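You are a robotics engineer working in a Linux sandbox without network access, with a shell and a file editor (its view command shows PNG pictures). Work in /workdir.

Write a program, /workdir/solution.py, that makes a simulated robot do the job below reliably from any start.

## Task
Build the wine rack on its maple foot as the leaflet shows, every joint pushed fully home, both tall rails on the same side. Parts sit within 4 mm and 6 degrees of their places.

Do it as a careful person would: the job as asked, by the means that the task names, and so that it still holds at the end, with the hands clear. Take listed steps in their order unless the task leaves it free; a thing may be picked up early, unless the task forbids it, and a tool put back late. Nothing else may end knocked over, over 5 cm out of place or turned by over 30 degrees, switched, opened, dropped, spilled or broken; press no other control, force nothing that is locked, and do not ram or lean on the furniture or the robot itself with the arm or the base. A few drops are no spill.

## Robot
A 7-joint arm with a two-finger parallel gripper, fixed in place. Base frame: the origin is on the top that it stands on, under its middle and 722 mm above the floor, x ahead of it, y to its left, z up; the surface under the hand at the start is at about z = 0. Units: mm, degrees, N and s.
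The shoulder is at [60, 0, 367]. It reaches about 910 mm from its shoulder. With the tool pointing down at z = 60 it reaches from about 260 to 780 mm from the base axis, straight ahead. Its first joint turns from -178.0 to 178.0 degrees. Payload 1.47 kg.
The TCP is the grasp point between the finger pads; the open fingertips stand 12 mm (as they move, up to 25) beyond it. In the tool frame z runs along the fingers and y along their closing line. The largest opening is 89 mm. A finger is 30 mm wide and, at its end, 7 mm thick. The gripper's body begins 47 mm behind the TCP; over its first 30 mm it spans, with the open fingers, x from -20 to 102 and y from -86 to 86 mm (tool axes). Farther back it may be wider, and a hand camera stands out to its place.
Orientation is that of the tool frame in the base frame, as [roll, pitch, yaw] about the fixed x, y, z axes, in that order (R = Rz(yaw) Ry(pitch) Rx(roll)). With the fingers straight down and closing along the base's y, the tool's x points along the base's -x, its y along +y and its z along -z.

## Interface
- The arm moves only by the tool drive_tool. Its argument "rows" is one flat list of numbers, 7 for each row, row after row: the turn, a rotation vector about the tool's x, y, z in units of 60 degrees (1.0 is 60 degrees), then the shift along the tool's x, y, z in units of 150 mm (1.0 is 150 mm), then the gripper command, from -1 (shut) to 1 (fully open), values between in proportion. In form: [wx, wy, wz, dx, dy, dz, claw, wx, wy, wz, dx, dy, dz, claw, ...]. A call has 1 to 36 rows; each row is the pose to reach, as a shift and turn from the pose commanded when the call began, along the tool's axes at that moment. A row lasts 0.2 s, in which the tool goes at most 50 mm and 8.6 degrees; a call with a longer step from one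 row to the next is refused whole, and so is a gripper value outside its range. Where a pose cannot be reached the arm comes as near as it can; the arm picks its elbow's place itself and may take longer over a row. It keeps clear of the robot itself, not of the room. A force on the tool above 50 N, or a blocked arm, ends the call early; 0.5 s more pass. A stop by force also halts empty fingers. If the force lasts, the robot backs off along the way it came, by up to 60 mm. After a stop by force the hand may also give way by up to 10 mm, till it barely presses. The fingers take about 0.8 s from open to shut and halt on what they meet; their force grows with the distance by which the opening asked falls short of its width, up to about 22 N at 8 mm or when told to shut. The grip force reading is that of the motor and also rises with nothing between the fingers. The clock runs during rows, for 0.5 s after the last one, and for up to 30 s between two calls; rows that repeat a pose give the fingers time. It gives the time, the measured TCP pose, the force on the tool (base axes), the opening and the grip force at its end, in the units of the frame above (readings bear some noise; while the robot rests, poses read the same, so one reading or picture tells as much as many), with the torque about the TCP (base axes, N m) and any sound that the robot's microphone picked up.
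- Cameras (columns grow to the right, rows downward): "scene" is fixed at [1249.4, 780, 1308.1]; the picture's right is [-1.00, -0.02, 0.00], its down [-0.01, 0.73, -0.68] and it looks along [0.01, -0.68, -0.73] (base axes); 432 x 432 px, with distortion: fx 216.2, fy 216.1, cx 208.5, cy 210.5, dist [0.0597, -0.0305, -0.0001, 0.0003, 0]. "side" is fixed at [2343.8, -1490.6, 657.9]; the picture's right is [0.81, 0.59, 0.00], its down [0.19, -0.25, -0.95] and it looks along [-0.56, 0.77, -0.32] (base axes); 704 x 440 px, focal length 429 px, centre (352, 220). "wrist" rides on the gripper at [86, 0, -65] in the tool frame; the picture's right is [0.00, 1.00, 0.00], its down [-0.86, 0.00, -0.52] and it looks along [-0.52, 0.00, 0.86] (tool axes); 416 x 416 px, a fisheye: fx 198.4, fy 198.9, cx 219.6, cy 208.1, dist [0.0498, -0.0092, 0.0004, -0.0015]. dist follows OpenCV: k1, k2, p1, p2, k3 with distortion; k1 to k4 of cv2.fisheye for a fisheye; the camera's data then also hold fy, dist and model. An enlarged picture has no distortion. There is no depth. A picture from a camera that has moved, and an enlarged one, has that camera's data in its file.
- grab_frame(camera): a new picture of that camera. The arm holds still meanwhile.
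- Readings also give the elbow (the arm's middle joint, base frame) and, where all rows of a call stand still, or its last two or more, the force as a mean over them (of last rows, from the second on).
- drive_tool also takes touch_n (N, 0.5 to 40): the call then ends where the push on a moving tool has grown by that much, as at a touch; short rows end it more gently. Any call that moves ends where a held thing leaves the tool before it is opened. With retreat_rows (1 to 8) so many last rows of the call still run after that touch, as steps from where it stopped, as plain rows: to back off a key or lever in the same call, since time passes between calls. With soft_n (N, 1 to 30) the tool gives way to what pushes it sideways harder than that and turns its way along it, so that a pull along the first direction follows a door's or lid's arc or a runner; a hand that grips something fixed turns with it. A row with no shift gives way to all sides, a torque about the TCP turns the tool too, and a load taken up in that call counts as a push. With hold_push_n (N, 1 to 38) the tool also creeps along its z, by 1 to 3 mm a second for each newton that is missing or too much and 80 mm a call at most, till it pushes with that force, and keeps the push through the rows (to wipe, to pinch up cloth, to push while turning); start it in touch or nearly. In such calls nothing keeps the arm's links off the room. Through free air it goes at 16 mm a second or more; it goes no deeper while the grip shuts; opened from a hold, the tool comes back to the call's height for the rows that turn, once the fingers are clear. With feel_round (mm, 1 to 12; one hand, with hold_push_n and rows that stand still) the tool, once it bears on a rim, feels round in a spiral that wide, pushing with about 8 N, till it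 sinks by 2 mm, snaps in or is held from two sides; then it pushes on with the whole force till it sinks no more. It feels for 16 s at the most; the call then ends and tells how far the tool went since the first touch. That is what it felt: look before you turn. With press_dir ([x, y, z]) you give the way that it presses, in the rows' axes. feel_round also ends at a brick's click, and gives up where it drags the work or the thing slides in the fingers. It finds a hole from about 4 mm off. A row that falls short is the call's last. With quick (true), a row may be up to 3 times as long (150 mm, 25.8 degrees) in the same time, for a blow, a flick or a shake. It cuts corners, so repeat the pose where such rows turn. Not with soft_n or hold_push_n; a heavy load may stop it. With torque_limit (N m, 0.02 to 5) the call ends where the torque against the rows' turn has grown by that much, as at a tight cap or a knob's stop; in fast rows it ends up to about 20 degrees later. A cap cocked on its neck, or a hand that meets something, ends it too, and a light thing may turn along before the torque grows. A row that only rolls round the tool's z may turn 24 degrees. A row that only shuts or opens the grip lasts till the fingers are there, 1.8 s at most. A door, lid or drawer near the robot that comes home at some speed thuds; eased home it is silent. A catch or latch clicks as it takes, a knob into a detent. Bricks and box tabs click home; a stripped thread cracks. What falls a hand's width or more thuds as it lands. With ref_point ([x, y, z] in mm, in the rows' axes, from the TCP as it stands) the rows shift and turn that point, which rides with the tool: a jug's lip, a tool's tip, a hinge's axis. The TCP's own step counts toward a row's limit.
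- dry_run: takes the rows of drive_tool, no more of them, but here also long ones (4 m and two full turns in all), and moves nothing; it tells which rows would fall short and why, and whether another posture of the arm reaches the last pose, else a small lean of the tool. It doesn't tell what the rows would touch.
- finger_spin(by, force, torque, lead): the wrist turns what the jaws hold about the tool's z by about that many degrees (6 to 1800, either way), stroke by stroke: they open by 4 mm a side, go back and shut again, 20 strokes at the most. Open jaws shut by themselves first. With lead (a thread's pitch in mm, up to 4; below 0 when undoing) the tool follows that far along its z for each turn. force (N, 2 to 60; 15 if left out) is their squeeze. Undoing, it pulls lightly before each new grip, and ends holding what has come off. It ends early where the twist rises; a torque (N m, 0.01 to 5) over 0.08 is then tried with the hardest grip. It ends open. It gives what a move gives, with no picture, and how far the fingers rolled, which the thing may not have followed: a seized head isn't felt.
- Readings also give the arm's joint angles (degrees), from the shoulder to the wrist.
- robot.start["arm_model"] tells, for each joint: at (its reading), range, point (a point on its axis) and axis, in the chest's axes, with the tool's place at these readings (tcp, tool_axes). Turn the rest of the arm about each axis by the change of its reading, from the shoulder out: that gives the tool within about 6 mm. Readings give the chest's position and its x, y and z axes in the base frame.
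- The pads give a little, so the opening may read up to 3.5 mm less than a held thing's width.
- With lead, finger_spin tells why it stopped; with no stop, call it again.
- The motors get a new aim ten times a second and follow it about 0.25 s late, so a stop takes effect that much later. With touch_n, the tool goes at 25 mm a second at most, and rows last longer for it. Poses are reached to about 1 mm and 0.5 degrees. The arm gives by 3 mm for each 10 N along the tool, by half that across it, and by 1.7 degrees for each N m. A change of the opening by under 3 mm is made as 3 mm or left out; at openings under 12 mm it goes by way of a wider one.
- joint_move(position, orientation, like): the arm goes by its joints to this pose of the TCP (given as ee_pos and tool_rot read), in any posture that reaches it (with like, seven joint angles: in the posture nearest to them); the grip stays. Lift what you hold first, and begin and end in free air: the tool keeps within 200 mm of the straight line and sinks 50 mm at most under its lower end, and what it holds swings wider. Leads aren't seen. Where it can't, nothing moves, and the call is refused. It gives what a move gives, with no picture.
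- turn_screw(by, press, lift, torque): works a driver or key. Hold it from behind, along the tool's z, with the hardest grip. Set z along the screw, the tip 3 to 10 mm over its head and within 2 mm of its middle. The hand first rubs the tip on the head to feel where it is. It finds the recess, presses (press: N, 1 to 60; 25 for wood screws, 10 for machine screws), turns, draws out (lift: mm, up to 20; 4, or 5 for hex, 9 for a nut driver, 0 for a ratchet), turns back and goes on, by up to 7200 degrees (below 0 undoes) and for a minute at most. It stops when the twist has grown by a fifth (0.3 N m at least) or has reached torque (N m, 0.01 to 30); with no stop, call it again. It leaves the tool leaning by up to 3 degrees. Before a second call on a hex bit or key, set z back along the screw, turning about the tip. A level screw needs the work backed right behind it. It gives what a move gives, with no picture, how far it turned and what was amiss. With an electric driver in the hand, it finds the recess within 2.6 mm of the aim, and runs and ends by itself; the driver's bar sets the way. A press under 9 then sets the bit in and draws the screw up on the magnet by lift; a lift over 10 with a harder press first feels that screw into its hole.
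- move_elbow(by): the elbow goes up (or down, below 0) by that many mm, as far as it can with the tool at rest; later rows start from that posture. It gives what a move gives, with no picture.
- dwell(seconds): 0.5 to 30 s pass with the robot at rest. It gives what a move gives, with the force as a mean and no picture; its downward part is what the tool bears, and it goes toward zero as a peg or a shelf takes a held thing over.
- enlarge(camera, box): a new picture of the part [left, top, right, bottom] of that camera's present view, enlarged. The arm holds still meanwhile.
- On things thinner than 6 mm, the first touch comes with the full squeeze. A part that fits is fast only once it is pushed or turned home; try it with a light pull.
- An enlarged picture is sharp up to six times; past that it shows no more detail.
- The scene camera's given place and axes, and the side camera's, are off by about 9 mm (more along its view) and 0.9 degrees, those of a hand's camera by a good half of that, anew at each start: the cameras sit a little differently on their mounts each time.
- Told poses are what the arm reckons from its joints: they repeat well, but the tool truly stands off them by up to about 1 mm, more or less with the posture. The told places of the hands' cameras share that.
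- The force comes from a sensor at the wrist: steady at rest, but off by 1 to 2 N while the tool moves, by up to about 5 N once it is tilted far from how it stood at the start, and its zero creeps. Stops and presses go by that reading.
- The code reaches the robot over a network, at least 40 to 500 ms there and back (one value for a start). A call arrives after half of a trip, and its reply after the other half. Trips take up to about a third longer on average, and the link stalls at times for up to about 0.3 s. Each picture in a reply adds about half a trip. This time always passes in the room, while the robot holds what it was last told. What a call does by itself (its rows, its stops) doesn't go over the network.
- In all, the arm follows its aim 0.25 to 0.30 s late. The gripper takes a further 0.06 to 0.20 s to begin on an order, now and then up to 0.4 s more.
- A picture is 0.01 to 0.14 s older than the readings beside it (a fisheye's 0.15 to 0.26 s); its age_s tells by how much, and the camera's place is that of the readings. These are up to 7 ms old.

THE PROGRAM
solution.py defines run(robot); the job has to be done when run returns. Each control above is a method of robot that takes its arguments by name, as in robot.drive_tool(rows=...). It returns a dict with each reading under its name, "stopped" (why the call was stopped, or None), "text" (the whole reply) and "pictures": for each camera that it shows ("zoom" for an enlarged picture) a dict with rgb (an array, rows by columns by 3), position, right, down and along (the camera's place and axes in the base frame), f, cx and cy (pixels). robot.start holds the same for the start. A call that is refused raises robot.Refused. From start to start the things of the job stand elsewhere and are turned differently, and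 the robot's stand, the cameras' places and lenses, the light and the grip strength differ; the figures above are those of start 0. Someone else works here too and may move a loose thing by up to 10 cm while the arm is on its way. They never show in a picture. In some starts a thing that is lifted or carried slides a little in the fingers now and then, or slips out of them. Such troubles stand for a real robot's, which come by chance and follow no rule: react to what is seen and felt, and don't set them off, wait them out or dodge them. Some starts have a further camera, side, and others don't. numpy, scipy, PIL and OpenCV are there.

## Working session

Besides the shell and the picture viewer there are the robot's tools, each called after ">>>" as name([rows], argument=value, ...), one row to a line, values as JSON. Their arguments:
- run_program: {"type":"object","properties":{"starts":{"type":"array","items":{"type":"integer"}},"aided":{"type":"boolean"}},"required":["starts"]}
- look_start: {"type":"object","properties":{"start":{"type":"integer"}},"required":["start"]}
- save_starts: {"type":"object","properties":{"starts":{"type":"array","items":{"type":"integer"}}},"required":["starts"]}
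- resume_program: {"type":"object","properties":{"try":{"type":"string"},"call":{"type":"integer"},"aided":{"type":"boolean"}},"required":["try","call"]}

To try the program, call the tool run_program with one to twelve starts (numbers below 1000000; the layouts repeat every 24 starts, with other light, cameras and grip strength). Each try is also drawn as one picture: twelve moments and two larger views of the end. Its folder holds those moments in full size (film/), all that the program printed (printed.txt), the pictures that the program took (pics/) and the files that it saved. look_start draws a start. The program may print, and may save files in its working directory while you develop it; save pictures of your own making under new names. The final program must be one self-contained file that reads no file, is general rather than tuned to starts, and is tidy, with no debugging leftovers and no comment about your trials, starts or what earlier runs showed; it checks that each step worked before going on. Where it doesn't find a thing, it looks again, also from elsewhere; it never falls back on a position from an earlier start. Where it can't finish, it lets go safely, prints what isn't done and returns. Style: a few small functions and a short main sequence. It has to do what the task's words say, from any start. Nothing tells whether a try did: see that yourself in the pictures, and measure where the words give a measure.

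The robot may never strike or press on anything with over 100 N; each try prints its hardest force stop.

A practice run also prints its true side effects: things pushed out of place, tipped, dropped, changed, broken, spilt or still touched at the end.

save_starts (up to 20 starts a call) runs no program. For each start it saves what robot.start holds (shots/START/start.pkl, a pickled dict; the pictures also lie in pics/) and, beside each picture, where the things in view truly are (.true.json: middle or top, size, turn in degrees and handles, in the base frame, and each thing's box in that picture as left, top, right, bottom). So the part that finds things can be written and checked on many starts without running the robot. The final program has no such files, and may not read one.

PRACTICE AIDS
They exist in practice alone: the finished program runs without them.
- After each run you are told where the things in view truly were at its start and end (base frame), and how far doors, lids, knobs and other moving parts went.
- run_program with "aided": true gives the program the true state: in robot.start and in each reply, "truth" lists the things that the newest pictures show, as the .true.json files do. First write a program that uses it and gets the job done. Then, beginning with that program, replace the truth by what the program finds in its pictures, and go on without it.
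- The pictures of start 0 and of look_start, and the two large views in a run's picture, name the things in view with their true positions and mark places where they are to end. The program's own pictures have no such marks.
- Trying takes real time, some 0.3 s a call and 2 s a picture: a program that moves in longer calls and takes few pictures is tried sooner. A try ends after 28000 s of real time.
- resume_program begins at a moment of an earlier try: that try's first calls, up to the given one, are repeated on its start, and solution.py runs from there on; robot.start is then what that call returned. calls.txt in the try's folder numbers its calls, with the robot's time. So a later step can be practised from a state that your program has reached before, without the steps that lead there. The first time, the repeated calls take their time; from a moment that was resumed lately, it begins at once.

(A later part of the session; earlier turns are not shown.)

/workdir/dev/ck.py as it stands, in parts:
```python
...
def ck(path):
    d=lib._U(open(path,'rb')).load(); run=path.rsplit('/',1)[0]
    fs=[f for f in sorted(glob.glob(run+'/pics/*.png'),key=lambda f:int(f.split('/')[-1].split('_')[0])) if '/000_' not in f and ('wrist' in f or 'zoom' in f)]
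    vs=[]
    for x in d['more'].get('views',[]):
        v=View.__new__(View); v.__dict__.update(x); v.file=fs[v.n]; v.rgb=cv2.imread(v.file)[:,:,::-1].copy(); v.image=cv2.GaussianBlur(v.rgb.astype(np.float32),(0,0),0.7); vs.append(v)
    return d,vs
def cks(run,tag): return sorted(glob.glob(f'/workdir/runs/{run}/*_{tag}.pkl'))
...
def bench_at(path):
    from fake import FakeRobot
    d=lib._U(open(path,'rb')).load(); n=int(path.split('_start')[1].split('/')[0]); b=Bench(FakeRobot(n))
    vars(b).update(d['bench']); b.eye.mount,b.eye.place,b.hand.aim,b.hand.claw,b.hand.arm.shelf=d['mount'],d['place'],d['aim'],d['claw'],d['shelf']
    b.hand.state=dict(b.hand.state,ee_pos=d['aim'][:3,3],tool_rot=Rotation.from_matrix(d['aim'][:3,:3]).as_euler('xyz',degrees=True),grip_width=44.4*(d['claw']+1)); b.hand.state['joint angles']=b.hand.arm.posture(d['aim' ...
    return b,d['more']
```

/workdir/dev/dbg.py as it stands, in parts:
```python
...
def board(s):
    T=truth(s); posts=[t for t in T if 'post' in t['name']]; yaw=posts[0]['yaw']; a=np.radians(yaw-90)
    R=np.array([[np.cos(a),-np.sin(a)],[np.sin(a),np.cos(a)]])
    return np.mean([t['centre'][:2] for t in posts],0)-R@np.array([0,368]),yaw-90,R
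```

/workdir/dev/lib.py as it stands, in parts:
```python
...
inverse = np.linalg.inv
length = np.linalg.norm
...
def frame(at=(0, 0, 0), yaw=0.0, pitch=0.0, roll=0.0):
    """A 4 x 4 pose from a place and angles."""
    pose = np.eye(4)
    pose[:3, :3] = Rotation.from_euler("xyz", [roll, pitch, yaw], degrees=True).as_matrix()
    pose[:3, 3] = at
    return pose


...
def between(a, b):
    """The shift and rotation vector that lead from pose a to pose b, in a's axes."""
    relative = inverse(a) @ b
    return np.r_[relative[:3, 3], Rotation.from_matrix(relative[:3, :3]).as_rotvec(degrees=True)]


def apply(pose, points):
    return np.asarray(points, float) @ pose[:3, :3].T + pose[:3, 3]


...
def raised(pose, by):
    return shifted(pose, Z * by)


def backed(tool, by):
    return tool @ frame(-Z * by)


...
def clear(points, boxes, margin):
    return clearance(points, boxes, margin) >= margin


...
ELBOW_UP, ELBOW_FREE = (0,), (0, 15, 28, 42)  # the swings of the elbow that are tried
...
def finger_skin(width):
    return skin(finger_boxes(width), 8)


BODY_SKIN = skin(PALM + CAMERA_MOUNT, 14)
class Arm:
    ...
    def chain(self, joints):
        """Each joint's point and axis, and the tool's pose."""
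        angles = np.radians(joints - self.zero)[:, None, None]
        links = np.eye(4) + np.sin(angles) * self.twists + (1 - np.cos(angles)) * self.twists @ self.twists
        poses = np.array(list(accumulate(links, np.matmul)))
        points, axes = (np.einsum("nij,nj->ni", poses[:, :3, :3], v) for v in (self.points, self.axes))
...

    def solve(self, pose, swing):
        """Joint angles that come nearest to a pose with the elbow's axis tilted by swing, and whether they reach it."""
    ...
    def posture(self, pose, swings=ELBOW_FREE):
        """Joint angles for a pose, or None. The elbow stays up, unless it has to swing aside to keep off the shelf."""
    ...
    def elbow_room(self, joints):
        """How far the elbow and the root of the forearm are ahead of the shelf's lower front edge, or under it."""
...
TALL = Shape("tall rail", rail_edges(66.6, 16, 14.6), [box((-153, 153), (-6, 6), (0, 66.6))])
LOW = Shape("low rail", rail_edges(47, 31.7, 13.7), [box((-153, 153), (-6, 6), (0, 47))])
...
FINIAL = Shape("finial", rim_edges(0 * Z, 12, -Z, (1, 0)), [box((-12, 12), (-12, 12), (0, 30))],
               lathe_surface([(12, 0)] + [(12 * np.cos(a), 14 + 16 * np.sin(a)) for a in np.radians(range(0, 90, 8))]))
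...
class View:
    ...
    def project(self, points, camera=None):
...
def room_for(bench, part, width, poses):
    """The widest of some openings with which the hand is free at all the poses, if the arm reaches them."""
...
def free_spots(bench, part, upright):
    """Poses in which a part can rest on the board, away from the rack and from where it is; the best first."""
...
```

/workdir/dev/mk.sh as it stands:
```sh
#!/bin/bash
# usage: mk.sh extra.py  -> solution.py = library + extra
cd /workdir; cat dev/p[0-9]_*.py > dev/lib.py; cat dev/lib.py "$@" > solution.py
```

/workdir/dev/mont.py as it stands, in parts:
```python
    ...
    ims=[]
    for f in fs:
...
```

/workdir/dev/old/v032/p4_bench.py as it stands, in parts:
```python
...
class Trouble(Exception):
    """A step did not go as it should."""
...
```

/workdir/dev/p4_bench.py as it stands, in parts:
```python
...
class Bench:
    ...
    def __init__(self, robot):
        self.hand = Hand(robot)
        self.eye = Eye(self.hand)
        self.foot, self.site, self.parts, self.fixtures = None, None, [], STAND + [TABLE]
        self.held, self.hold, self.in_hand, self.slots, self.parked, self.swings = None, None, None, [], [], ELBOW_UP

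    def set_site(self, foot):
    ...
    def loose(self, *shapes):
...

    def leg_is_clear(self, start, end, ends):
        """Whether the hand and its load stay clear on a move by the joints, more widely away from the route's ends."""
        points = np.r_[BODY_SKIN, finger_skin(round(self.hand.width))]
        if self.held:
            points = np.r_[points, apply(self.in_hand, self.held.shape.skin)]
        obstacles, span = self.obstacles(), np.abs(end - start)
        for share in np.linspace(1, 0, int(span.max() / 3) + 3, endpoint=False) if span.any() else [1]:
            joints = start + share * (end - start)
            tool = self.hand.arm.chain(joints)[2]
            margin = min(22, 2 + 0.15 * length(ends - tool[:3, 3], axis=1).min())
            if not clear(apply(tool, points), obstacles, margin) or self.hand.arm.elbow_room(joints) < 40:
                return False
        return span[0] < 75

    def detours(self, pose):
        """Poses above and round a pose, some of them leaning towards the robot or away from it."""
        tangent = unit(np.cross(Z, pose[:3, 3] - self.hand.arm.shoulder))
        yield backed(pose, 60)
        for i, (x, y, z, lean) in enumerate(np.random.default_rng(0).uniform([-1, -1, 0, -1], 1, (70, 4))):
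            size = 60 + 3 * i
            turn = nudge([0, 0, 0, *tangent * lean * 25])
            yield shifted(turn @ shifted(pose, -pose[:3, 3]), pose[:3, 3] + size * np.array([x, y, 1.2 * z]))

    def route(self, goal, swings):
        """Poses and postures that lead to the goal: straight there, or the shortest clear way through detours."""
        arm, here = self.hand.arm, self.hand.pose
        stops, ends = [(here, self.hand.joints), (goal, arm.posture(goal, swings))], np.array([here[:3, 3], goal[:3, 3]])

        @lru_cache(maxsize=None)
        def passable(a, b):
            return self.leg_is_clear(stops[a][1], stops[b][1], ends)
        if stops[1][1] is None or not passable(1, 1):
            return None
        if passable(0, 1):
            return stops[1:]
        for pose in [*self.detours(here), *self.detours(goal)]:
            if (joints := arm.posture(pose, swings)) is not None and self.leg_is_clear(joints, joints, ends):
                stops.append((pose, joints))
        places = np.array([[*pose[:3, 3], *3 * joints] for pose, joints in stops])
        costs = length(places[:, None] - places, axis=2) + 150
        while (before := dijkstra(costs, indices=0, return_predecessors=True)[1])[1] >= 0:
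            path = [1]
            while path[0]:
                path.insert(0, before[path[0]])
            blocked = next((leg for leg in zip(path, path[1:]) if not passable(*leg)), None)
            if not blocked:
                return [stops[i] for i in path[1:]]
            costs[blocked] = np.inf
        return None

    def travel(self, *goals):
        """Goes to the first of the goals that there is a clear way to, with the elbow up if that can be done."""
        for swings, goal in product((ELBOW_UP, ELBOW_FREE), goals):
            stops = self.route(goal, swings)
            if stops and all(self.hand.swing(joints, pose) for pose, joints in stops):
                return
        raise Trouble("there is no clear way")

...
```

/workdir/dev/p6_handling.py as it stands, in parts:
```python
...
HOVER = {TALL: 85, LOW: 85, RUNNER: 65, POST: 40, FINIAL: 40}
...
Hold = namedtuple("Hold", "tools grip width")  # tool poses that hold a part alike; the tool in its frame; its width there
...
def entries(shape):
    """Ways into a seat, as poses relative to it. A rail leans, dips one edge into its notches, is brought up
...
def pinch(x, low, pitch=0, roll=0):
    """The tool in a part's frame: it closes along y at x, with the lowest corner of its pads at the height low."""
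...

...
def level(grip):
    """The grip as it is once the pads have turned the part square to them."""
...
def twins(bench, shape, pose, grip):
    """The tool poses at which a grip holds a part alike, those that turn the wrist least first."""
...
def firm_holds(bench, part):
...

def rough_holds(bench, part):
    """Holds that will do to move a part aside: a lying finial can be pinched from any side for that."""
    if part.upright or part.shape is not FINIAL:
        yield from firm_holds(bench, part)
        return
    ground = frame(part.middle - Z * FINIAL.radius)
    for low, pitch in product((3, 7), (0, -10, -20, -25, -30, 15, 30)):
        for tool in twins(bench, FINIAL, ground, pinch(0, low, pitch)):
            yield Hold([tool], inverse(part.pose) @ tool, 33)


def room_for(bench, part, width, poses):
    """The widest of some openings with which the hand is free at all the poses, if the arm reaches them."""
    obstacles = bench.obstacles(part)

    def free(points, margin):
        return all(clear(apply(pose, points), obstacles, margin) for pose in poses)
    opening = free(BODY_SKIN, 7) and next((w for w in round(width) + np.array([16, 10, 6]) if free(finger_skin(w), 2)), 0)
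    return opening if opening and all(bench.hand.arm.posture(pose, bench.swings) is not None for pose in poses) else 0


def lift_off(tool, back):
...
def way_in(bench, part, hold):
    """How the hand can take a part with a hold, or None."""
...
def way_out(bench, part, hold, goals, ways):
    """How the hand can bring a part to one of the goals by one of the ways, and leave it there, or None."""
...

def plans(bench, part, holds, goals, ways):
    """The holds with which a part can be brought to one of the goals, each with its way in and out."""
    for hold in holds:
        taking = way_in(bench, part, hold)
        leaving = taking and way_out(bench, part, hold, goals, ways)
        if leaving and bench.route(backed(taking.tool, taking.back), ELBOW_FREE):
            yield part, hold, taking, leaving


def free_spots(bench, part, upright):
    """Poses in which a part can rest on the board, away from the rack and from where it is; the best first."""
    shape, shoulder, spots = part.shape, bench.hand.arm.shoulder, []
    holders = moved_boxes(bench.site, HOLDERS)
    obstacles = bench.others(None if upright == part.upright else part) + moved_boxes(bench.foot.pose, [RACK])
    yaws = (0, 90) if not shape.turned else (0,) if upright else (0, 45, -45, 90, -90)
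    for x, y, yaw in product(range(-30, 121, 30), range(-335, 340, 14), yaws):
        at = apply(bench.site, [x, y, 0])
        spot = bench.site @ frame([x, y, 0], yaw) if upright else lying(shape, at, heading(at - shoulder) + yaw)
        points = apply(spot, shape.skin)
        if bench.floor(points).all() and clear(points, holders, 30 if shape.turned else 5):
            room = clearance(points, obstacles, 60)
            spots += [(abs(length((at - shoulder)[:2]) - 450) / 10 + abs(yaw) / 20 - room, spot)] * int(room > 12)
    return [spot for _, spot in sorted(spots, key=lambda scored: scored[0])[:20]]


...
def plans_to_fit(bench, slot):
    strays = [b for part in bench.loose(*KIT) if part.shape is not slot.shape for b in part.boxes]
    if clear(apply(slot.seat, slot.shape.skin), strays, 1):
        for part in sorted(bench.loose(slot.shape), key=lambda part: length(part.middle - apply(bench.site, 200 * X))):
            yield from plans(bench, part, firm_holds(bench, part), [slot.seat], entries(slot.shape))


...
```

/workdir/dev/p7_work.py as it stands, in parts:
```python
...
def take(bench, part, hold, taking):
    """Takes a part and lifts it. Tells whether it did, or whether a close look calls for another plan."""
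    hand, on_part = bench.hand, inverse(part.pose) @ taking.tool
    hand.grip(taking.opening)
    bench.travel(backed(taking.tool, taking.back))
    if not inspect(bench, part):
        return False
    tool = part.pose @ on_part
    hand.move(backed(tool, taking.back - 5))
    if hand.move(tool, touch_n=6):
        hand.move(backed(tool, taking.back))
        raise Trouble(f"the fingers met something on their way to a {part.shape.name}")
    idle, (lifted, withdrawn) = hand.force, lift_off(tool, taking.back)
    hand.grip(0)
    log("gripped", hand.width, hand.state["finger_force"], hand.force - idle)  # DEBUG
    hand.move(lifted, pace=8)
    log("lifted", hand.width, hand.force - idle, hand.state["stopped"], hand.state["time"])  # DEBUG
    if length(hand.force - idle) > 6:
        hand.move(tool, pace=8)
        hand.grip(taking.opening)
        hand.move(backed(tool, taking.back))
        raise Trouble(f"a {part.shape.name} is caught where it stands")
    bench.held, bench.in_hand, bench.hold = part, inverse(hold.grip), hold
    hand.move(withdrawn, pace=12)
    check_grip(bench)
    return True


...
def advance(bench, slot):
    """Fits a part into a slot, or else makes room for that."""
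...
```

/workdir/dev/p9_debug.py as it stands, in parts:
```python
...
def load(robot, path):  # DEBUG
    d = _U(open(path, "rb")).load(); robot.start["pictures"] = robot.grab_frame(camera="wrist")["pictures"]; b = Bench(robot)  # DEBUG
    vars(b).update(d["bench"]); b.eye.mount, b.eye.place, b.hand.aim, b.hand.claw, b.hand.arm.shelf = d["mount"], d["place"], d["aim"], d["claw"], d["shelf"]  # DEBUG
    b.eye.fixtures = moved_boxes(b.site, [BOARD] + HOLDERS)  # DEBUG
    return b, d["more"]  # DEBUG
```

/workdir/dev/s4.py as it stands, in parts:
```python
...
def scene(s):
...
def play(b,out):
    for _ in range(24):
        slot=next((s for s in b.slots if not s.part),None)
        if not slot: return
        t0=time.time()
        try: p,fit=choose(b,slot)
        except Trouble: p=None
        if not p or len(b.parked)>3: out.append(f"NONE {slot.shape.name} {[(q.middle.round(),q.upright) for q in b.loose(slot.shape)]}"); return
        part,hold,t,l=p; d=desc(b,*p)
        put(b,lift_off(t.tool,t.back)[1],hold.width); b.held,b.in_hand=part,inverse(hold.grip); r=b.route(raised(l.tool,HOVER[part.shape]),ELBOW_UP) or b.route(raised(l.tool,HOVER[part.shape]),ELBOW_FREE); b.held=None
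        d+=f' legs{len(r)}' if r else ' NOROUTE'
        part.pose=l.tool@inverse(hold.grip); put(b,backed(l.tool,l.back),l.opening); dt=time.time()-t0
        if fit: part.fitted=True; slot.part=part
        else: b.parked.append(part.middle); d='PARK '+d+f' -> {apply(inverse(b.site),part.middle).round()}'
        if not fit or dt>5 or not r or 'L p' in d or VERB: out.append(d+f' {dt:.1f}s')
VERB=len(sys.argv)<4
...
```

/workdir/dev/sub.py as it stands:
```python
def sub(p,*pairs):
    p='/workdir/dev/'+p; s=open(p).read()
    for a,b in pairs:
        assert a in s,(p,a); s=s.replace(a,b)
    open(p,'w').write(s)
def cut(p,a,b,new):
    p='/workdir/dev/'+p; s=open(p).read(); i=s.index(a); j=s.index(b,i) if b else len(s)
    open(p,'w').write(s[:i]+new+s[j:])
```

```bash
cd /workdir/dev && python - <<'E'
from sub import *
cut('p4_bench.py','    def leg_is_clear','    def detours','''    def leg_is_clear(self, start, end, ends, width):
        """Whether the hand and its load stay clear on a move by the joints, more widely away from the route's ends."""
        points = np.r_[BODY_SKIN, finger_skin(round(width))]
        if self.held:
            points = np.r_[points, apply(self.in_hand, self.held.shape.skin)]
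        obstacles, span = self.obstacles(), np.abs(end - start)
        for share in np.linspace(1, 0, int(span.max() / 3) + 3, endpoint=False) if span.any() else [1]:
            joints = start + share * (end - start)
            tool = self.hand.arm.chain(joints)[2]
            margin = min(22, 2 + 0.15 * length(ends - tool[:3, 3], axis=1).min())
            if not clear(apply(tool, points), obstacles, margin) or self.hand.arm.elbow_room(joints) < 40:
                return False
        return span[0] < 75

''')
sub('p4_bench.py',('''    def route(self, goal, swings):
        """Poses and postures that lead to the goal: straight there, or the shortest clear way through detours."""
        arm, here = self.hand.arm, self.hand.pose
        stops, ends = [(here, self.hand.joints), (goal, arm.posture(goal, swings))], np.array([here[:3, 3], goal[:3, 3]])
''','''    def route(self, start, goal, width, swings=ELBOW_FREE):
        """Poses and postures that lead from a posture to a pose: straight there, or the shortest way through detours."""
        arm, here = self.hand.arm, self.hand.arm.chain(start)[2]
        stops, ends = [(here, start), (goal, arm.posture(goal, swings))], np.array([here[:3, 3], goal[:3, 3]])
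'''),('stops[b][1], ends)','stops[b][1], ends, width)'),('self.leg_is_clear(joints, joints, ends)','self.leg_is_clear(joints, joints, ends, width)'),
('stops = self.route(goal, swings)','stops = self.route(self.hand.joints, goal, self.hand.width, swings)'),
('''        self.held, self.hold, self.in_hand, self.slots, self.parked, self.swings = None, None, None, [], [], ELBOW_UP
''','''        self.held, self.hold, self.in_hand, self.swings = None, None, None, ELBOW_UP
        self.slots, self.parked, self.snags = [], [], []
'''))
cut('p6_handling.py','def rough_holds','def room_for','''def rough_holds(bench, part):
    """Holds that will do to move a part aside: a rail may be pinched at an end, a lying finial from any side."""
    if part.shape in (TALL, LOW):
        for roll, x, pitch in product((0, 5, -5), (42, 130), (0, 20, -20, 40, -40)):
            grip = pinch(x, part.shape.height - 22, pitch, roll)
            yield Hold(twins(bench, part.shape, part.pose, grip), level(grip), 12)
    if part.upright or part.shape is not FINIAL:
        yield from firm_holds(bench, part)
        return
    ground = frame(part.middle - Z * FINIAL.radius)
    for low, pitch in product((3, 7), (0, -10, -20, -25, -30, 15, 30)):
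        for tool in twins(bench, FINIAL, ground, pinch(0, low, pitch)):
            yield Hold([tool], inverse(part.pose) @ tool, 33)


''')
cut('p6_handling.py','def plans(bench','def free_spots','''def routes_exist(bench, part, hold, taking, leaving):
    """Whether the hand can get to a part, and from there to the part's goal."""
    laden, lifted = copy(bench), bench.hand.arm.posture(lift_off(taking.tool, taking.back)[1])
    laden.held, laden.in_hand = part, inverse(hold.grip)
    return (bench.route(bench.hand.joints, backed(taking.tool, taking.back), taking.opening)
            and laden.route(lifted, raised(leaving.tool, HOVER[part.shape]), hold.width))


def plans(bench, part, holds, goals, ways):
    """The holds with which a part can be brought to one of the goals, each with its way in and out."""
    for hold in holds:
        taking = way_in(bench, part, hold)
        leaving = taking and way_out(bench, part, hold, goals, ways)
        if leaving and routes_exist(bench, part, hold, taking, leaving):
            yield part, hold, taking, leaving


''')
sub('p6_handling.py',('''            yield from plans(bench, part, firm_holds(bench, part), [slot.seat], entries(slot.shape))
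''','''            if all(length(part.middle - snag) > 30 for snag in bench.snags):
                yield from plans(bench, part, firm_holds(bench, part), [slot.seat], entries(slot.shape))
'''))
sub('p7_work.py',('''        raise Trouble(f"a {part.shape.name} is caught''','''        bench.snags.append(part.middle)
        raise Trouble(f"a {part.shape.name} is caught'''))
sub('s4.py',('r=b.route(raised(l.tool,HOVER[part.shape]),ELBOW_UP) or b.route(raised(l.tool,HOVER[part.shape]),ELBOW_FREE)','g=raised(l.tool,HOVER[part.shape]); r=b.route(b.hand.joints,g,hold.width,ELBOW_UP) or b.route(b.hand.joints,g,hold.width,ELBOW_FREE)'),
("if not fit or dt>5 or not r or 'L p' in d or VERB","if not fit or dt>8 or not r or 'L p' in d or 'j3 0/0' not in d.replace('-0','0') or VERB"))
sub('p9_debug.py',('''vars(b).update(d["bench"]); b.eye''','''vars(b).update(d["bench"]); b.eye'''))
E
cat > e11.py <<'E'
def run(robot):
    b, more = load(robot, "/workdir/runs/044_start13/0434.6_fit.pkl"); h = b.hand
    b.snags.append(b.loose(LOW)[0].middle)
    for _ in range(2):
        advance(b, next(s for s in b.slots if not s.part))
    print(open("log.txt").read())
E
ls ../runs/044_start13/043*fit.pkl; ./mk.sh dev/e11.py; export OMP_NUM_THREADS=1 OPENBLAS_NUM_THREADS=1; (timeout 560 python -W ignore s4.py $(seq 0 23) > /tmp/s4.txt 2>&1 &)
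```

```text
../runs/044_start13/0434.6_fit.pkl
```

>>> resume_program(try="044_start13", call=310)

```text
start 13: the program crashed; ended at 461 s after 14 calls; force stops 0; side effects: none; picture: runs/049_start13/film.png
truly, at the start (base frame, mm): tall notched rail middle [375.0, -585.0, 45.0], turned 180.0 degrees; low scalloped rail middle [375.0, -641.0, 35.0], turned 180.0 degrees; notched maple runner middle [375.0, -200.0, 25.0], turned 90.0 degrees; tall notched rail middle [375.0, -697.0, 45.0], turned 180.0 degrees; low scalloped rail middle [389.0, -767.0, 37.0], turned -9.0 degrees; notched maple runner middle [375.0, -143.0, 25.0], turned 90.0 degrees; turned walnut post middle [480.0, -22.0, 89.0], turned 90.0 degrees; red finial middle [295.0, -100.0, 27.0], turned 92.0 degrees; turned walnut post middle [410.0, -22.0, 89.0], turned 90.0 degrees; red finial middle [383.0, -65.0, 27.0], turned -59.0 degrees; turned walnut post middle [340.0, -22.0, 89.0], turned 90.0 degrees; red finial middle [185.0, 20.0, 12.0], turned -91.0 degrees; turned walnut post middle [270.0, -22.0, 89.0], turned 90.0 degrees; red finial middle [492.0, -252.0, 27.0], turned 5.0 degrees
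truly, at the end (base frame, mm): tall notched rail middle [403.0, -385.0, 45.0], turned 90.0 degrees; low scalloped rail middle [283.0, -385.0, 35.0], turned 90.0 degrees; notched maple runner middle [343.0, -515.0, 146.0], turned 90.0 degrees; tall notched rail middle [403.0, -385.0, 166.0], turned -90.0 degrees; low scalloped rail middle [387.0, -763.0, 35.0], turned -9.0 degrees; notched maple runner middle [343.0, -255.0, 146.0], turned 90.0 degrees; turned walnut post middle [436.0, -515.0, 97.0], turned 30.0 degrees; turned walnut post middle [436.0, -255.0, 97.0], turned 75.0 degrees; red finial middle [383.0, -61.0, 27.0], turned -59.0 degrees; turned walnut post middle [250.0, -515.0, 97.0], turned 30.0 degrees; turned walnut post middle [250.0, -255.0, 97.0], turned 30.0 degrees; red finial middle [491.0, -249.0, 27.0], turned 5.0 degrees; maple rack foot middle [343.0, -385.0, 25.0], turned 90.0 degrees; wine rack parts board middle [373.0, -387.0, 15.0], turned 90.0 degrees; wine rack leaflet middle [55.0, -446.0, 133.0], turned 97.0 degrees
Traceback (most recent call last):
  File "solution.py", line 1343, in run
    advance(b, next(s for s in b.slots if not s.part))
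    ~~~~~~~^^^^^^^^^^^^^^^^^^^^^^^^^^^^^^^^^^^^^^^^^^^
  File "solution.py", line 1280, in advance
    if not take(bench, part, hold, taking):
           ~~~~^^^^^^^^^^^^^^^^^^^^^^^^^^^
  File "solution.py", line 1150, in take
    raise Trouble(f"a {part.shape.name} is caught where it stands")
<run_path>.Trouble: a low rail is caught where it stands
```

```bash
cd /workdir && cat runs/049_start13/log.txt | sed 's/  */ /g'; cat /tmp/s4.txt; cd dev; cat > t22.py <<'E'
from ck import *
fs=cks('049_start13','inspect')
d,vs=ck(fs[0]); p=d['more']['part']
ims=[cv2.resize(v.rgb[:,:,::-1],(600,600),interpolation=cv2.INTER_CUBIC) for v in vs]
cv2.imwrite('/tmp/a.png',np.hstack(ims))
E
ls ../runs/049_start13/pics ../runs/049_start13/film
```

```text
----- low rail [ 389.27 -765.72 35.5 ] True [ 44.81 5.03 -54.54 -47.9 -24.22 167.05] 32 55 32 55 434.9
inspect low rail [ 0.18 -0.12 -0.05 -0. 0.14 0.19] 0.86
gripped 16.4 27.7 [ 1.6 -2.3 0.9]
lifted 15.7 [ 0. -7.1 -14. ] None 455.3
0 39s
   tall rail[ 375. -697.] p-15 r-6 tilt16 x-1 z58 o28/28 b55/55 j3 1/0 j7 104/32 legs2 1.8s
   low rail[ 375. -753.] p32 r17 tilt36 x-45 z54 o32/32 b55/55 j3 2/0 j7 -105/-162 legs2 4.0s
   PARK finial[ 156. -116.]L p60 r0 tilt30 x-20 z17 o49/49 b55/55 j3 -0/1 j7 2/19 legs2 -> [120. 253.  12.] 3.3s
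   PARK finial[ 465. -137.]L p60 r-0 tilt30 x-19 z23 o40/40 b55/55 j3 0/-1 j7 0/158 legs1 -> [120. 253.  20.] 1.2s
   finial[ 465. -137.] p35 r0 tilt35 x-4 z32 o40/40 b55/55 j3 -1/-0 j7 -9/155 legs2 3.7s
1 37s
   tall rail[ 758. -228.] p15 r0 tilt15 x1 z58 o28/28 b55/55 j3 1/0 j7 -75/-144 legs2 1.7s
   low rail[ 798. -267.] p35 r6 tilt35 x-46 z39 o28/28 b55/55 j3 1/0 j7 -101/-161 legs2 2.6s
   finial[247. 153.] p-10 r0 tilt10 x-0 z30 o40/40 b55/55 j3 -100/-111 j7 13/-51 legs2 9.5s
2 53s
   tall rail[ 375. -697.] p-15 r-6 tilt16 x-1 z58 o28/28 b55/55 j3 1/0 j7 104/32 legs2 2.2s
   low rail[ 375. -753.] p32 r17 tilt36 x-45 z54 o32/32 b55/55 j3 2/0 j7 -105/-162 legs2 5.4s
   finial[ 239. -179.] p-20 r0 tilt20 x-1 z31 o34/40 b55/55 j3 -0/-0 j7 -13/-24 legs3 12.4s
   finial[281.  22.] p-30 r0 tilt30 x8 z32 o40/40 b55/55 j3 -0/-95 j7 -4/-27 legs2 9.4s
3 49s
   tall rail[ 758. -228.] p15 r0 tilt15 x1 z58 o28/28 b55/55 j3 1/0 j7 -75/-145 legs2 2.4s
   low rail[ 798. -267.] p35 r6 tilt35 x-46 z39 o28/28 b55/55 j3 1/0 j7 -101/-161 legs2 3.0s
   finial[259. 155.] p-10 r0 tilt10 x-0 z30 o34/40 b55/55 j3 0/-111 j7 0/-52 legs3 15.4s
4 56s
   tall rail[ 375. -697.] p-15 r-6 tilt16 x-1 z58 o28/28 b55/55 j3 1/0 j7 104/32 legs2 2.4s
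   low rail[ 375. -753.] p32 r17 tilt36 x-45 z54 o32/32 b55/55 j3 2/0 j7 -105/-162 legs2 4.4s
   finial[547. -11.] p15 r0 tilt15 x7 z31 o40/30 b55/55 j3 -3/-0 j7 8/84 legs2 4.2s
   finial[ 220. -142.] p-10 r0 tilt10 x-0 z30 o40/40 b55/55 j3 -105/-116 j7 -57/-58 legs2 13.0s
5 84s
   low rail[ 648. -117.] p32 r0 tilt32 x-45 z62 o28/28 b55/55 j3 1/0 j7 -120/-163 legs2 3.9s
   runner[296. 235.] p30 r0 tilt30 x-2 z33 o40/40 b55/55 j3 -48/-77 j7 154/157 legs1 2.4s
   tall rail[ 687. -157.] p0 r0 tilt0 x0 z55 o28/28 b55/55 j3 0/-113 j7 -59/-3 legs3 34.5s
   PARK low rail[ 727. -197.] p0 r0 tilt0 x42 z50 o28/28 b55/55 j3 -0/0 j7 -58/-55 legs1 -> [  30. -279.   24.] 5.9s
   PARK low rail[ 667. -137.] p40 r0 tilt40 x37 z53 o28/28 b55/55 j3 1/1 j7 -121/-129 legs1 -> [  30. -223.   24.] 5.5s
   PARK low rail[628. -97.] p0 r0 tilt0 x42 z50 o28/28 b55/55 j3 0/0 j7 -51/-57 legs1 -> [  30. -335.   24.] 7.2s
   PARK low rail[ 707. -177.] p40 r0 tilt40 x37 z53 o28/28 b55/55 j3 1/1 j7 -113/-129 legs1 -> [  30. -223.   24.] 6.4s
   NONE low rail [(array([628., -97.,  36.]), np.True_)]
6 45s
   tall rail[ 758. -228.] p15 r0 tilt15 x1 z58 o28/28 b55/55 j3 1/0 j7 -75/-144 legs2 2.3s
   low rail[ 798. -267.] p35 r6 tilt35 x-46 z39 o28/28 b55/55 j3 1/0 j7 -101/-161 legs2 3.6s
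   finial[246. 130.] p-10 r0 tilt10 x-0 z30 o40/40 b55/55 j3 0/-111 j7 1/-51 legs3 11.8s
../runs/049_start13/film:
00_0s.png
01_28s.png
02_52s.png
03_84s.png
04_107s.png
05_136s.png
06_171s.png
07_213s.png
08_266s.png
09_312s.png
10_390s.png
11_461s.png

../runs/049_start13/pics:
351_zoom.json
351_zoom.png
352_wrist.json
352_wrist.png
357_zoom.json
357_zoom.png
358_zoom.json
358_zoom.png
```

```bash
cd /workdir; grep '^=====\|^-----\|^posture' runs/044_start5/log.txt | sed 's/  */ /g' | sed -n '1,2p;7,13p' | cut -c1-150; cd dev; cat > t22.py <<'E'
from ck import *
f=cks('044_start13','fit'); f=[x for x in f if '0434.6' in x][0]; b,_=bench_at(f); part=b.loose(LOW)[0]; arm=b.hand.arm
for roll,x,pitch in product((5,-5,8,-8),(130,140),(30,-30,40,-40,50,-50)):
    grip=pinch(x,25,pitch,roll)
    for tool in twins(b,LOW,part.pose,grip):
        if arm.posture(tool,(0,)) is not None:
            print(roll,x,pitch,tool[:3,3].round(),[None if (j:=arm.posture(p,(0,))) is None else j[[3,6]].round() for p in (tool,backed(tool,35),*lift_off(tool,35))],room_for(b,part,12,[tool]))
E
python -W ignore t22.py
```

```text
===== tall rail [608.75 -77.75 45.3 ] True [ -0. 0. -55.1 0. 0. -0. ] 28 55 28 55 60.5
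===== low rail [ 647.7 -117.08 35.5 ] True [-44.81 0. -61.73 0. 32. 0. ] 28 55 28 55 107.0
===== runner [336.14 195.07 25. ] True [ 0. 0. -28.5 0. 0. -0. ] 40 55 40 55 260.7
===== runner [295.77 235.27 25. ] True [ 0. 0. -28.5 0. -0. 0. ] 40 55 40 55 293.5
===== runner [261.76 268.96 25. ] True [ 27.19 -0. -32.72 -0. -30. -0. ] 40 55 40 55 358.1
===== tall rail [ 687.28 -156.55 45.3 ] True [ 0.56 0. -58.15 -0. 15. 0. ] 28 55 28 55 400.2
===== low rail [ 726.71 -196.11 35.5 ] True [-45.73 0. -39.67 -0. 35. 0. ] 28 55 28 55 434.1
===== finial [505.46 226.95 27. ] True [ 0. 0. -27.5 0. 0. -30. ] 40 55 40 55 471.4
===== finial [457.01 254.89 27. ] True [ -0.54 0.31 -31.15 -5.24 -19.54 -29.69] 40 55 40 55 504.3
5 130 -30 [ 259. -744.   66.] [array([33., 89.]), array([46., 85.]), array([37., 88.]), array([42., 87.])] 0
5 130 -40 [ 256. -744.   65.] [array([36., 77.]), array([47., 74.]), array([41., 77.]), array([44., 76.])] 0
5 130 -50 [ 253. -744.   64.] [array([32., 70.]), array([45., 65.]), array([39., 69.]), array([43., 67.])] 0
5 140 -30 [ 249. -743.   66.] [array([37., 87.]), array([48., 84.]), array([41., 87.]), array([44., 86.])] 0
5 140 -40 [ 246. -742.   65.] [array([39., 76.]), array([49., 73.]), array([43., 76.]), array([46., 75.])] 0
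5 140 -50 [ 243. -742.   64.] [array([35., 68.]), array([46., 64.]), array([40., 68.]), array([44., 66.])] 0
8 130 -30 [ 259. -743.   65.] [array([44., 84.]), array([54., 81.]), array([47., 84.]), array([51., 83.])] 0
8 130 -40 [ 256. -743.   65.] [array([45., 72.]), array([54., 69.]), array([48., 72.]), array([51., 71.])] 0
8 130 -50 [ 253. -743.   64.] [array([41., 63.]), array([51., 60.]), array([45., 63.]), array([49., 62.])] 0
8 140 -30 [ 249. -742.   65.] [array([47., 82.]), array([56., 80.]), array([49., 83.]), array([52., 82.])] 0
8 140 -40 [ 246. -742.   65.] [array([47., 70.]), array([55., 68.]), array([50., 71.]), array([53., 70.])] 0
8 140 -50 [ 243. -741.   64.] [array([43., 62.]), array([52., 59.]), array([47., 62.]), array([50., 61.])] 0
```

```bash
cd /workdir/dev; sed -n '20,200p' /tmp/s4.txt | grep -v 'rail\[ \(375\|758\|798\)' | cut -c1-150; python - <<'E'
from sub import *
sub('p6_handling.py',('product((0, 5, -5), (42, 130), (0, 20, -20, 40, -40))','product((0, 5, -5), (42, -42, 130, -130), (0, 20, 40))'))
E
./mk.sh dev/e11.py; cat > t23.py <<'E'
from s4 import *
b=scene(5); arm=b.hand.arm
for p in b.parts[1:]:
    pass
seat=b.site@frame([-60,0,121],90)
for x,pitch in ((0,0),(0,15),(0,35),(-42,32),(-42,35)):
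  for tool in twins(b,LOW,seat,pinch(x,27,pitch)):
    for h in (0,60,85):
        p=raised(tool,h); out=[]
        for s in (0,-15,-28,-35,-42,15,28,35,42,50):
            j,ok=arm.solve(p,s); out.append(f"{arm.elbow_room(j):4.0f}" if ok else '   -')
        print(x,pitch,p[:3,3].round(),p[:3,2].round(1),*out)
E
python -W ignore t23.py
```

```text
4 56s
   finial[547. -11.] p15 r0 tilt15 x7 z31 o40/30 b55/55 j3 -3/-0 j7 8/84 legs2 4.2s
   finial[ 220. -142.] p-10 r0 tilt10 x-0 z30 o40/40 b55/55 j3 -105/-116 j7 -57/-58 legs2 13.0s
5 84s
   low rail[ 648. -117.] p32 r0 tilt32 x-45 z62 o28/28 b55/55 j3 1/0 j7 -120/-163 legs2 3.9s
   runner[296. 235.] p30 r0 tilt30 x-2 z33 o40/40 b55/55 j3 -48/-77 j7 154/157 legs1 2.4s
   tall rail[ 687. -157.] p0 r0 tilt0 x0 z55 o28/28 b55/55 j3 0/-113 j7 -59/-3 legs3 34.5s
   PARK low rail[ 727. -197.] p0 r0 tilt0 x42 z50 o28/28 b55/55 j3 -0/0 j7 -58/-55 legs1 -> [  30. -279.   24.] 5.9s
   PARK low rail[ 667. -137.] p40 r0 tilt40 x37 z53 o28/28 b55/55 j3 1/1 j7 -121/-129 legs1 -> [  30. -223.   24.] 5.5s
   PARK low rail[628. -97.] p0 r0 tilt0 x42 z50 o28/28 b55/55 j3 0/0 j7 -51/-57 legs1 -> [  30. -335.   24.] 7.2s
   PARK low rail[ 707. -177.] p40 r0 tilt40 x37 z53 o28/28 b55/55 j3 1/1 j7 -113/-129 legs1 -> [  30. -223.   24.] 6.4s
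   NONE low rail [(array([628., -97.,  36.]), np.True_)]
6 45s
   finial[246. 130.] p-10 r0 tilt10 x-0 z30 o40/40 b55/55 j3 0/-111 j7 1/-51 legs3 11.8s
0 0 [407.  -3. 184.] [-0. -0. -1.]   35    -   85  117  153    -   48   64   89  131
0 0 [407.  -3. 244.] [-0. -0. -1.]    -    -    -   94  136    -    -   63   94  141
0 0 [407.  -3. 270.] [-0. -0. -1.]    -    -    -   91  137    -    -   60   93  148
0 0 [407.  -3. 184.] [ 0.  0. -1.]   35    -    -    -    -    -   48   64   89  131
0 0 [407.  -3. 244.] [ 0.  0. -1.]    -    -    -    -    -    -    -   63   94  141
0 0 [407.  -3. 270.] [ 0.  0. -1.]    -    -    -    -    -    -    -   60   93  148
0 15 [407.  -4. 188.] [ 0.2 -0.2 -1. ]    -    -   62   91  123    -   48   65   90  134
0 15 [407.  -4. 248.] [ 0.2 -0.2 -1. ]    -    -    -    -    0    -    -    -  101  154
0 15 [407.  -4. 273.] [ 0.2 -0.2 -1. ]    -    -    -    -    0    -    -    -    -  161
0 15 [406.  -3. 188.] [-0.2  0.2 -1. ]   39   56    -    -    -   52   52   68   92  132
0 15 [406.  -3. 248.] [-0.2  0.2 -1. ]   35   35    -    -    -   30   39   61   92  135
0 15 [406.  -3. 273.] [-0.2  0.2 -1. ]   35    -    -    -    -    -   33   56   89  139
0 35 [404.  -1. 189.] [ 0.4 -0.4 -0.8]    -    -    -    -    -    -   50   67   93  137
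0 35 [404.  -1. 249.] [ 0.4 -0.4 -0.8]    -    -    -    -    0    -    -    -    -  166
0 35 [404.  -1. 274.] [ 0.4 -0.4 -0.8]    -    -    -    -    0    -    -    -    -    -
0 35 [409.  -6. 189.] [-0.4  0.4 -0.8]   62    -    -    -    -   89   73   86  109  147
0 35 [409.  -6. 249.] [-0.4  0.4 -0.8]   48    -    -    -    -   61   51   73   99  139
0 35 [409.  -6. 274.] [-0.4  0.4 -0.8]   45    -    -    -    -   51   43   66   96  137
-42 32 [375.  28. 189.] [ 0.4 -0.4 -0.8]    -    -    -    -    -    -    -   71   97  143
-42 32 [375.  28. 249.] [ 0.4 -0.4 -0.8]    -    -    -    -    0    -    -    -    -    -
-42 32 [375.  28. 274.] [ 0.4 -0.4 -0.8]    -    -    -    -    -    -    -    -    -    -
-42 32 [438. -35. 189.] [-0.4  0.4 -0.8]   70    -    -    -    -   93   81   91  113  150
-42 32 [438. -35. 249.] [-0.4  0.4 -0.8]   55    -    -    -    -   66   54   75  101  139
-42 32 [438. -35. 274.] [-0.4  0.4 -0.8]   51    -    -    -    -   57   45   67   96  138
-42 35 [374.  29. 189.] [ 0.4 -0.4 -0.8]    -    -    -    -    -    -    -   71   97  143
-42 35 [374.  29. 249.] [ 0.4 -0.4 -0.8]    -    -    -    -    -    -    -    -    -    -
-42 35 [374.  29. 274.] [ 0.4 -0.4 -0.8]    -    -    -    -    -    -    -    -    -    -
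-42 35 [439. -36. 189.] [-0.4  0.4 -0.8]   76    -    -    -    -   99   87   96  118  154
-42 35 [439. -36. 249.] [-0.4  0.4 -0.8]   60    -    -    -    -   71   59   79  105  142
-42 35 [439. -36. 274.] [-0.4  0.4 -0.8]   55    -    -    -    -   62   49   70  100  139
```

>>> resume_program(try="044_start13", call=310)

```text
start 13: the program crashed; ended at 462 s after 14 calls; force stops 0; side effects: none; picture: runs/050_start13/film.png
truly, at the start (base frame, mm): tall notched rail middle [375.0, -585.0, 45.0], turned 180.0 degrees; low scalloped rail middle [375.0, -641.0, 35.0], turned 180.0 degrees; notched maple runner middle [375.0, -200.0, 25.0], turned 90.0 degrees; tall notched rail middle [375.0, -697.0, 45.0], turned 180.0 degrees; low scalloped rail middle [389.0, -767.0, 37.0], turned -9.0 degrees; notched maple runner middle [375.0, -143.0, 25.0], turned 90.0 degrees; turned walnut post middle [480.0, -22.0, 89.0], turned 90.0 degrees; red finial middle [295.0, -100.0, 27.0], turned 92.0 degrees; turned walnut post middle [410.0, -22.0, 89.0], turned 90.0 degrees; red finial middle [383.0, -65.0, 27.0], turned -59.0 degrees; turned walnut post middle [340.0, -22.0, 89.0], turned 90.0 degrees; red finial middle [185.0, 20.0, 12.0], turned -91.0 degrees; turned walnut post middle [270.0, -22.0, 89.0], turned 90.0 degrees; red finial middle [492.0, -252.0, 27.0], turned 5.0 degrees
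truly, at the end (base frame, mm): tall notched rail middle [403.0, -385.0, 45.0], turned 90.0 degrees; low scalloped rail middle [283.0, -385.0, 35.0], turned 90.0 degrees; notched maple runner middle [343.0, -515.0, 146.0], turned 90.0 degrees; tall notched rail middle [402.0, -385.0, 166.0], turned -90.0 degrees; low scalloped rail middle [386.0, -763.0, 35.0], turned -9.0 degrees; notched maple runner middle [343.0, -255.0, 146.0], turned 90.0 degrees; turned walnut post middle [436.0, -515.0, 97.0], turned 30.0 degrees; turned walnut post middle [436.0, -255.0, 97.0], turned 75.0 degrees; red finial middle [383.0, -62.0, 27.0], turned -59.0 degrees; turned walnut post middle [249.0, -515.0, 97.0], turned 30.0 degrees; red finial middle [491.0, -249.0, 27.0], turned 5.0 degrees; maple rack foot middle [342.0, -385.0, 25.0], turned 90.0 degrees; wine rack parts board middle [373.0, -387.0, 15.0], turned 90.0 degrees; wine rack leaflet middle [55.0, -446.0, 133.0], turned 97.0 degrees
Traceback (most recent call last):
  File "solution.py", line 1343, in run
    advance(b, next(s for s in b.slots if not s.part))
    ~~~~~~~^^^^^^^^^^^^^^^^^^^^^^^^^^^^^^^^^^^^^^^^^^^
  File "solution.py", line 1280, in advance
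    if not take(bench, part, hold, taking):
           ~~~~^^^^^^^^^^^^^^^^^^^^^^^^^^^
  File "solution.py", line 1150, in take
    raise Trouble(f"a {part.shape.name} is caught where it stands")
<run_path>.Trouble: a low rail is caught where it stands
```

```bash
cd /workdir; cat runs/050_start13/log.txt | sed 's/  */ /g'; cd dev; cat > t22.py <<'E'
from ck import *
f=cks('044_start13','fit'); f=[x for x in f if '0434.6' in x][0]; b,_=bench_at(f); part=b.loose(LOW)[0]; arm=b.hand.arm; b.swings=ELBOW_UP
spots=free_spots(b,part,True); print(len(spots),[between(b.site,s)[[0,1,5]].round() for s in spots[:6]])
for hold in islice(rough_holds(b,part),36):
    t=way_in(b,part,hold)
    if t: 
        l=way_out(b,part,hold,spots,[[]]); print(between(frame(roll=180),inverse(part.pose)@t.tool),t[1:3],l and l[1:3], l and bool(routes_exist(b,part,hold,t,l)))
for roll,x,pitch in product((5,-5,8,-8),(-130,-140),(20,30,40,50)):
    grip=pinch(x,25,pitch,roll)
    for tool in twins(b,LOW,part.pose,grip):
        if arm.posture(tool,(0,)) is not None:
            print(roll,x,pitch,tool[:3,3].round(),[None if (j:=arm.posture(p,(0,))) is None else j[[3,6]].round() for p in (tool,backed(tool,35),*lift_off(tool,35))],room_for(b,part,12,[tool]))
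E
python -W ignore t22.py; tail -n +28 /tmp/s4.txt | grep -v 'rail\[ \(375\|758\|798\)' | cut -c1-150
```

```text
----- low rail [ 389.27 -765.72 35.5 ] True [ 44.81 5.03 -54.54 -47.9 -24.22 167.05] 32 55 32 55 434.9
inspect low rail [ 0.2 -0.02 0.3 -0. 0.15 0.15] 0.88
gripped 16.4 27.7 [ 1.3 -2.9 -0.2]
lifted 15.7 [ -0.1 -7.5 -16.6] None 456.5
7 [array([ 30., 225.,  -0.]), array([  30., -279.,   -0.]), array([ 30., 239.,  -0.]), array([  30., -223.,   -0.]), array([ 30., 211.,  -0.]), array([ 30., 253.,  -0.])]
-5 -130 30 [ 259. -744.   66.] [array([ 33., -91.]), array([ 46., -95.]), array([ 37., -92.]), array([ 42., -93.])] 0
-5 -130 40 [ 256. -744.   65.] [array([  36., -103.]), array([  47., -106.]), array([  41., -103.]), array([  44., -104.])] 0
-5 -130 50 [ 253. -744.   64.] [array([  32., -110.]), array([  45., -115.]), array([  38., -111.]), array([  42., -113.])] 0
-5 -140 30 [ 249. -743.   66.] [array([ 37., -93.]), array([ 48., -96.]), array([ 41., -93.]), array([ 44., -94.])] 0
-5 -140 40 [ 246. -742.   65.] [array([  39., -104.]), array([  49., -107.]), array([  43., -104.]), array([  46., -105.])] 0
-5 -140 50 [ 243. -742.   64.] [array([  35., -112.]), array([  46., -116.]), array([  40., -112.]), array([  44., -114.])] 0
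-8 -130 20 [ 262. -744.   65.] [array([ 38., -83.]), array([ 50., -85.]), array([ 41., -83.]), array([ 46., -83.])] 28
-8 -130 30 [ 259. -743.   65.] [array([ 44., -96.]), array([ 54., -99.]), array([ 47., -96.]), array([ 51., -97.])] 0
-8 -130 40 [ 256. -743.   65.] [array([  45., -108.]), array([  54., -111.]), array([  48., -108.]), array([  51., -109.])] 0
-8 -130 50 [ 253. -743.   64.] [array([  41., -117.]), array([  51., -120.]), array([  45., -117.]), array([  49., -118.])] 0
-8 -140 20 [ 252. -742.   65.] [array([ 42., -84.]), array([ 52., -86.]), array([ 45., -84.]), array([ 48., -85.])] 28
-8 -140 30 [ 249. -742.   65.] [array([ 47., -98.]), array([  55., -100.]), array([ 49., -97.]), array([ 52., -98.])] 0
-8 -140 40 [ 246. -742.   65.] [array([  47., -110.]), array([  55., -112.]), array([  50., -109.]), array([  53., -110.])] 0
-8 -140 50 [ 243. -741.   64.] [array([  43., -118.]), array([  52., -121.]), array([  47., -118.]), array([  50., -119.])] 0
   tall rail[ 687. -157.] p0 r0 tilt0 x0 z55 o28/28 b55/55 j3 0/-113 j7 -59/-3 legs3 34.5s
   PARK low rail[ 727. -197.] p0 r0 tilt0 x42 z50 o28/28 b55/55 j3 -0/0 j7 -58/-55 legs1 -> [  30. -279.   24.] 5.9s
   PARK low rail[ 667. -137.] p40 r0 tilt40 x37 z53 o28/28 b55/55 j3 1/1 j7 -121/-129 legs1 -> [  30. -223.   24.] 5.5s
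   PARK low rail[628. -97.] p0 r0 tilt0 x42 z50 o28/28 b55/55 j3 0/0 j7 -51/-57 legs1 -> [  30. -335.   24.] 7.2s
   PARK low rail[ 707. -177.] p40 r0 tilt40 x37 z53 o28/28 b55/55 j3 1/1 j7 -113/-129 legs1 -> [  30. -223.   24.] 6.4s
   NONE low rail [(array([628., -97.,  36.]), np.True_)]
6 45s
   finial[246. 130.] p-10 r0 tilt10 x-0 z30 o40/40 b55/55 j3 0/-111 j7 1/-51 legs3 11.8s
7 64s
   PARK finial[305. -21.] p-20 r0 tilt20 x-7 z31 o40/30 b35/55 j3 -1/-1 j7 -8/-60 legs2 -> [  30. -237.   15.] 4.6s
   finial[255.  58.] p15 r0 tilt15 x1 z31 o40/40 b55/55 j3 -90/-109 j7 109/121 legs2 20.1s
8 64s
   low rail[ 372. -670.] p15 r0 tilt15 x1 z47 o28/28 b55/55 j3 1/-1 j7 -76/86 legs2 1.4s
   finial[203. -99.] p-20 r0 tilt20 x-1 z31 o40/30 b55/55 j3 -0/-102 j7 5/-28 legs2 12.5s
```

```bash
cd /workdir/dev; head -c 600 leaflets.json; echo; python - <<'E'
import json,numpy as np,dbg
L=json.load(open('leaflets.json'))
for k,v in (L.items() if isinstance(L,dict) else enumerate(L)):
    try:
        s=int(k); c,yaw,R=dbg.board(s%24); t=v if isinstance(v,dict) else dict(centre=v[0],yaw=v[1])
        l=R.T@(np.array(t['centre'][:2])-c)+[30,0]; print(s,c.round(),yaw,t['centre'],t['yaw'],l.round(),t['yaw']-yaw-90,t.get('size'))
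    except Exception as e: print(k,v,e); break
E
```

```text
{"0": {"name": "wine rack leaflet", "centre": [38.0, -415.0, 133.0], "size": [420.0, 193.0, 265.0], "yaw": 107.0, "tilt": 0, "foot_top_z": [0.0, 265.0], "box": [42, 100, 109, 161]}, "8": {"name": "wine rack leaflet", "centre": [17.0, -475.0, 133.0], "size": [420.0, 193.0, 265.0], "yaw": 90.0, "tilt": 0, "foot_top_z": [0.0, 265.0], "box": [-1, 136, 78, 206]}, "9": {"name": "wine rack leaflet", "centre": [90.0, -453.0, 133.0], "size": [420.0, 193.0, 265.0], "yaw": 91.0, "tilt": 0, "foot_top_z": [0.0, 265.0], "box": [16, 170, 88, 234]}, "16": {"name": "wine rack leaflet", "centre": [14.0, -378.0,
0 [ 375. -390.] 0.0 [38.0, -415.0, 133.0] 107.0 [-307.  -25.] 17.0 [420.0, 193.0, 265.0]
8 [ 375. -390.] 0.0 [17.0, -475.0, 133.0] 90.0 [-328.  -85.] 0.0 [420.0, 193.0, 265.0]
9 [ 375. -390.] 0.0 [90.0, -453.0, 133.0] 91.0 [-255.  -63.] 1.0 [420.0, 193.0, 265.0]
16 [ 375. -390.] 0.0 [14.0, -378.0, 133.0] 77.0 [-331.   12.] -13.0 [420.0, 193.0, 265.0]
17 [ 375. -390.] 0.0 [16.0, -405.0, 133.0] 79.0 [-329.  -15.] -11.0 [420.0, 193.0, 265.0]
22 [ 375. -390.] 0.0 [82.0, -488.0, 133.0] 86.0 [-263.  -98.] -4.0 [420.0, 193.0, 265.0]
1 [541. -11.] 45.0 [324.0, -303.0, 133.0] 129.0 [-330.  -53.] -6.0 [420.0, 193.0, 265.0]
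5 [470.  60.] 45.0 [319.0, -264.0, 133.0] 118.0 [-306. -122.] -17.0 [420.0, 193.0, 265.0]
6 [541. -11.] 45.0 [282.0, -248.0, 133.0] 117.0 [-321.   15.] -18.0 [420.0, 193.0, 265.0]
7 [541. -11.] 45.0 [278.0, -240.0, 133.0] 133.0 [-318.   24.] -2.0 [420.0, 193.0, 265.0]
12 [ 375. -340.] 0.0 [89.0, -402.0, 133.0] 91.0 [-256.  -62.] 1.0 [420.0, 193.0, 265.0]
20 [ 375. -390.] 0.0 [25.0, -350.0, 133.0] 77.0 [-320.   40.] -13.0 [420.0, 193.0, 265.0]
3 [541. -11.] 45.0 [284.0, -229.0, 133.0] 136.0 [-306.   27.] 1.0 [420.0, 193.0, 265.0]
11 [541. -11.] 45.0 [371.0, -342.0, 133.0] 120.0 [-324. -114.] -15.0 [420.0, 193.0, 265.0]
13 [ 375. -390.] 0.0 [55.0, -446.0, 133.0] 97.0 [-290.  -56.] 7.0 [420.0, 193.0, 265.0]
15 [541. -11.] 45.0 [337.0, -306.0, 133.0] 137.0 [-323.  -65.] 2.0 [420.0, 193.0, 265.0]
18 [ 375. -390.] 0.0 [68.0, -456.0, 133.0] 86.0 [-277.  -66.] -4.0 [420.0, 193.0, 265.0]
19 [ 375. -340.] 0.0 [72.0, -458.0, 133.0] 98.0 [-273. -118.] 8.0 [420.0, 193.0, 265.0]
23 [ 375. -340.] 0.0 [57.0, -389.0, 133.0] 86.0 [-288.  -49.] -4.0 [420.0, 193.0, 265.0]
4 [ 375. -390.] 0.0 [4.0, -347.0, 133.0] 78.0 [-341.   43.] -12.0 [420.0, 193.0, 265.0]
14 [ 375. -390.] 0.0 [27.0, -431.0, 133.0] 82.0 [-318.  -41.] -8.0 [420.0, 193.0, 265.0]
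```

```bash
cd /workdir/dev; cat > t22.py <<'E'
from ck import *
d,vs=ck(cks('044_start13','survey')[0]); ims=[]
L=frame([55,-446,0],97-90)
for v in vs[:2]:
    im=cv2.resize(v.rgb[:,:,::-1].copy(),None,fx=1.7,fy=1.7)
    for (a,b),col in ((((96,0),(-96,265)),(0,255,0)),(((96,0),(0,265)),(0,0,255))):
        for y in (-210,210):
            for p in v.project(apply(L,np.linspace([a[0],y,a[1]],[b[0],y,b[1]],30))): cv2.circle(im,(int(p[0]*1.7),int(p[1]*1.7)),1,col,-1)
    ims.append(im)
cv2.imwrite('/tmp/a.png',np.hstack(ims))
E
python -W ignore t22.py; tail -n +41 /tmp/s4.txt | grep -v 'rail\[ \(375\|758\|798\)' | cut -c1-150
```

```text
   finial[255.  58.] p15 r0 tilt15 x1 z31 o40/40 b55/55 j3 -90/-109 j7 109/121 legs2 20.1s
8 64s
   low rail[ 372. -670.] p15 r0 tilt15 x1 z47 o28/28 b55/55 j3 1/-1 j7 -76/86 legs2 1.4s
   finial[203. -99.] p-20 r0 tilt20 x-1 z31 o40/30 b55/55 j3 -0/-102 j7 5/-28 legs2 12.5s
9 81s
   finial[207.  20.] p25 r0 tilt25 x-1 z32 o40/30 b55/55 j3 80/-114 j7 -120/103 legs4 32.5s
10 37s
   PARK finial[ 552. -322.]L p90 r0 tilt0 x-16 z15 o49/49 b55/55 j3 0/0 j7 -33/-75 legs2 -> [120. 253.  12.] 3.7s
   PARK finial[ 465. -137.]L p60 r-0 tilt30 x-19 z23 o40/40 b55/55 j3 0/-1 j7 0/158 legs1 -> [120. 253.  20.] 1.3s
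   finial[ 465. -137.] p35 r0 tilt35 x-4 z32 o40/40 b55/55 j3 -1/-0 j7 -9/155 legs2 5.2s
```

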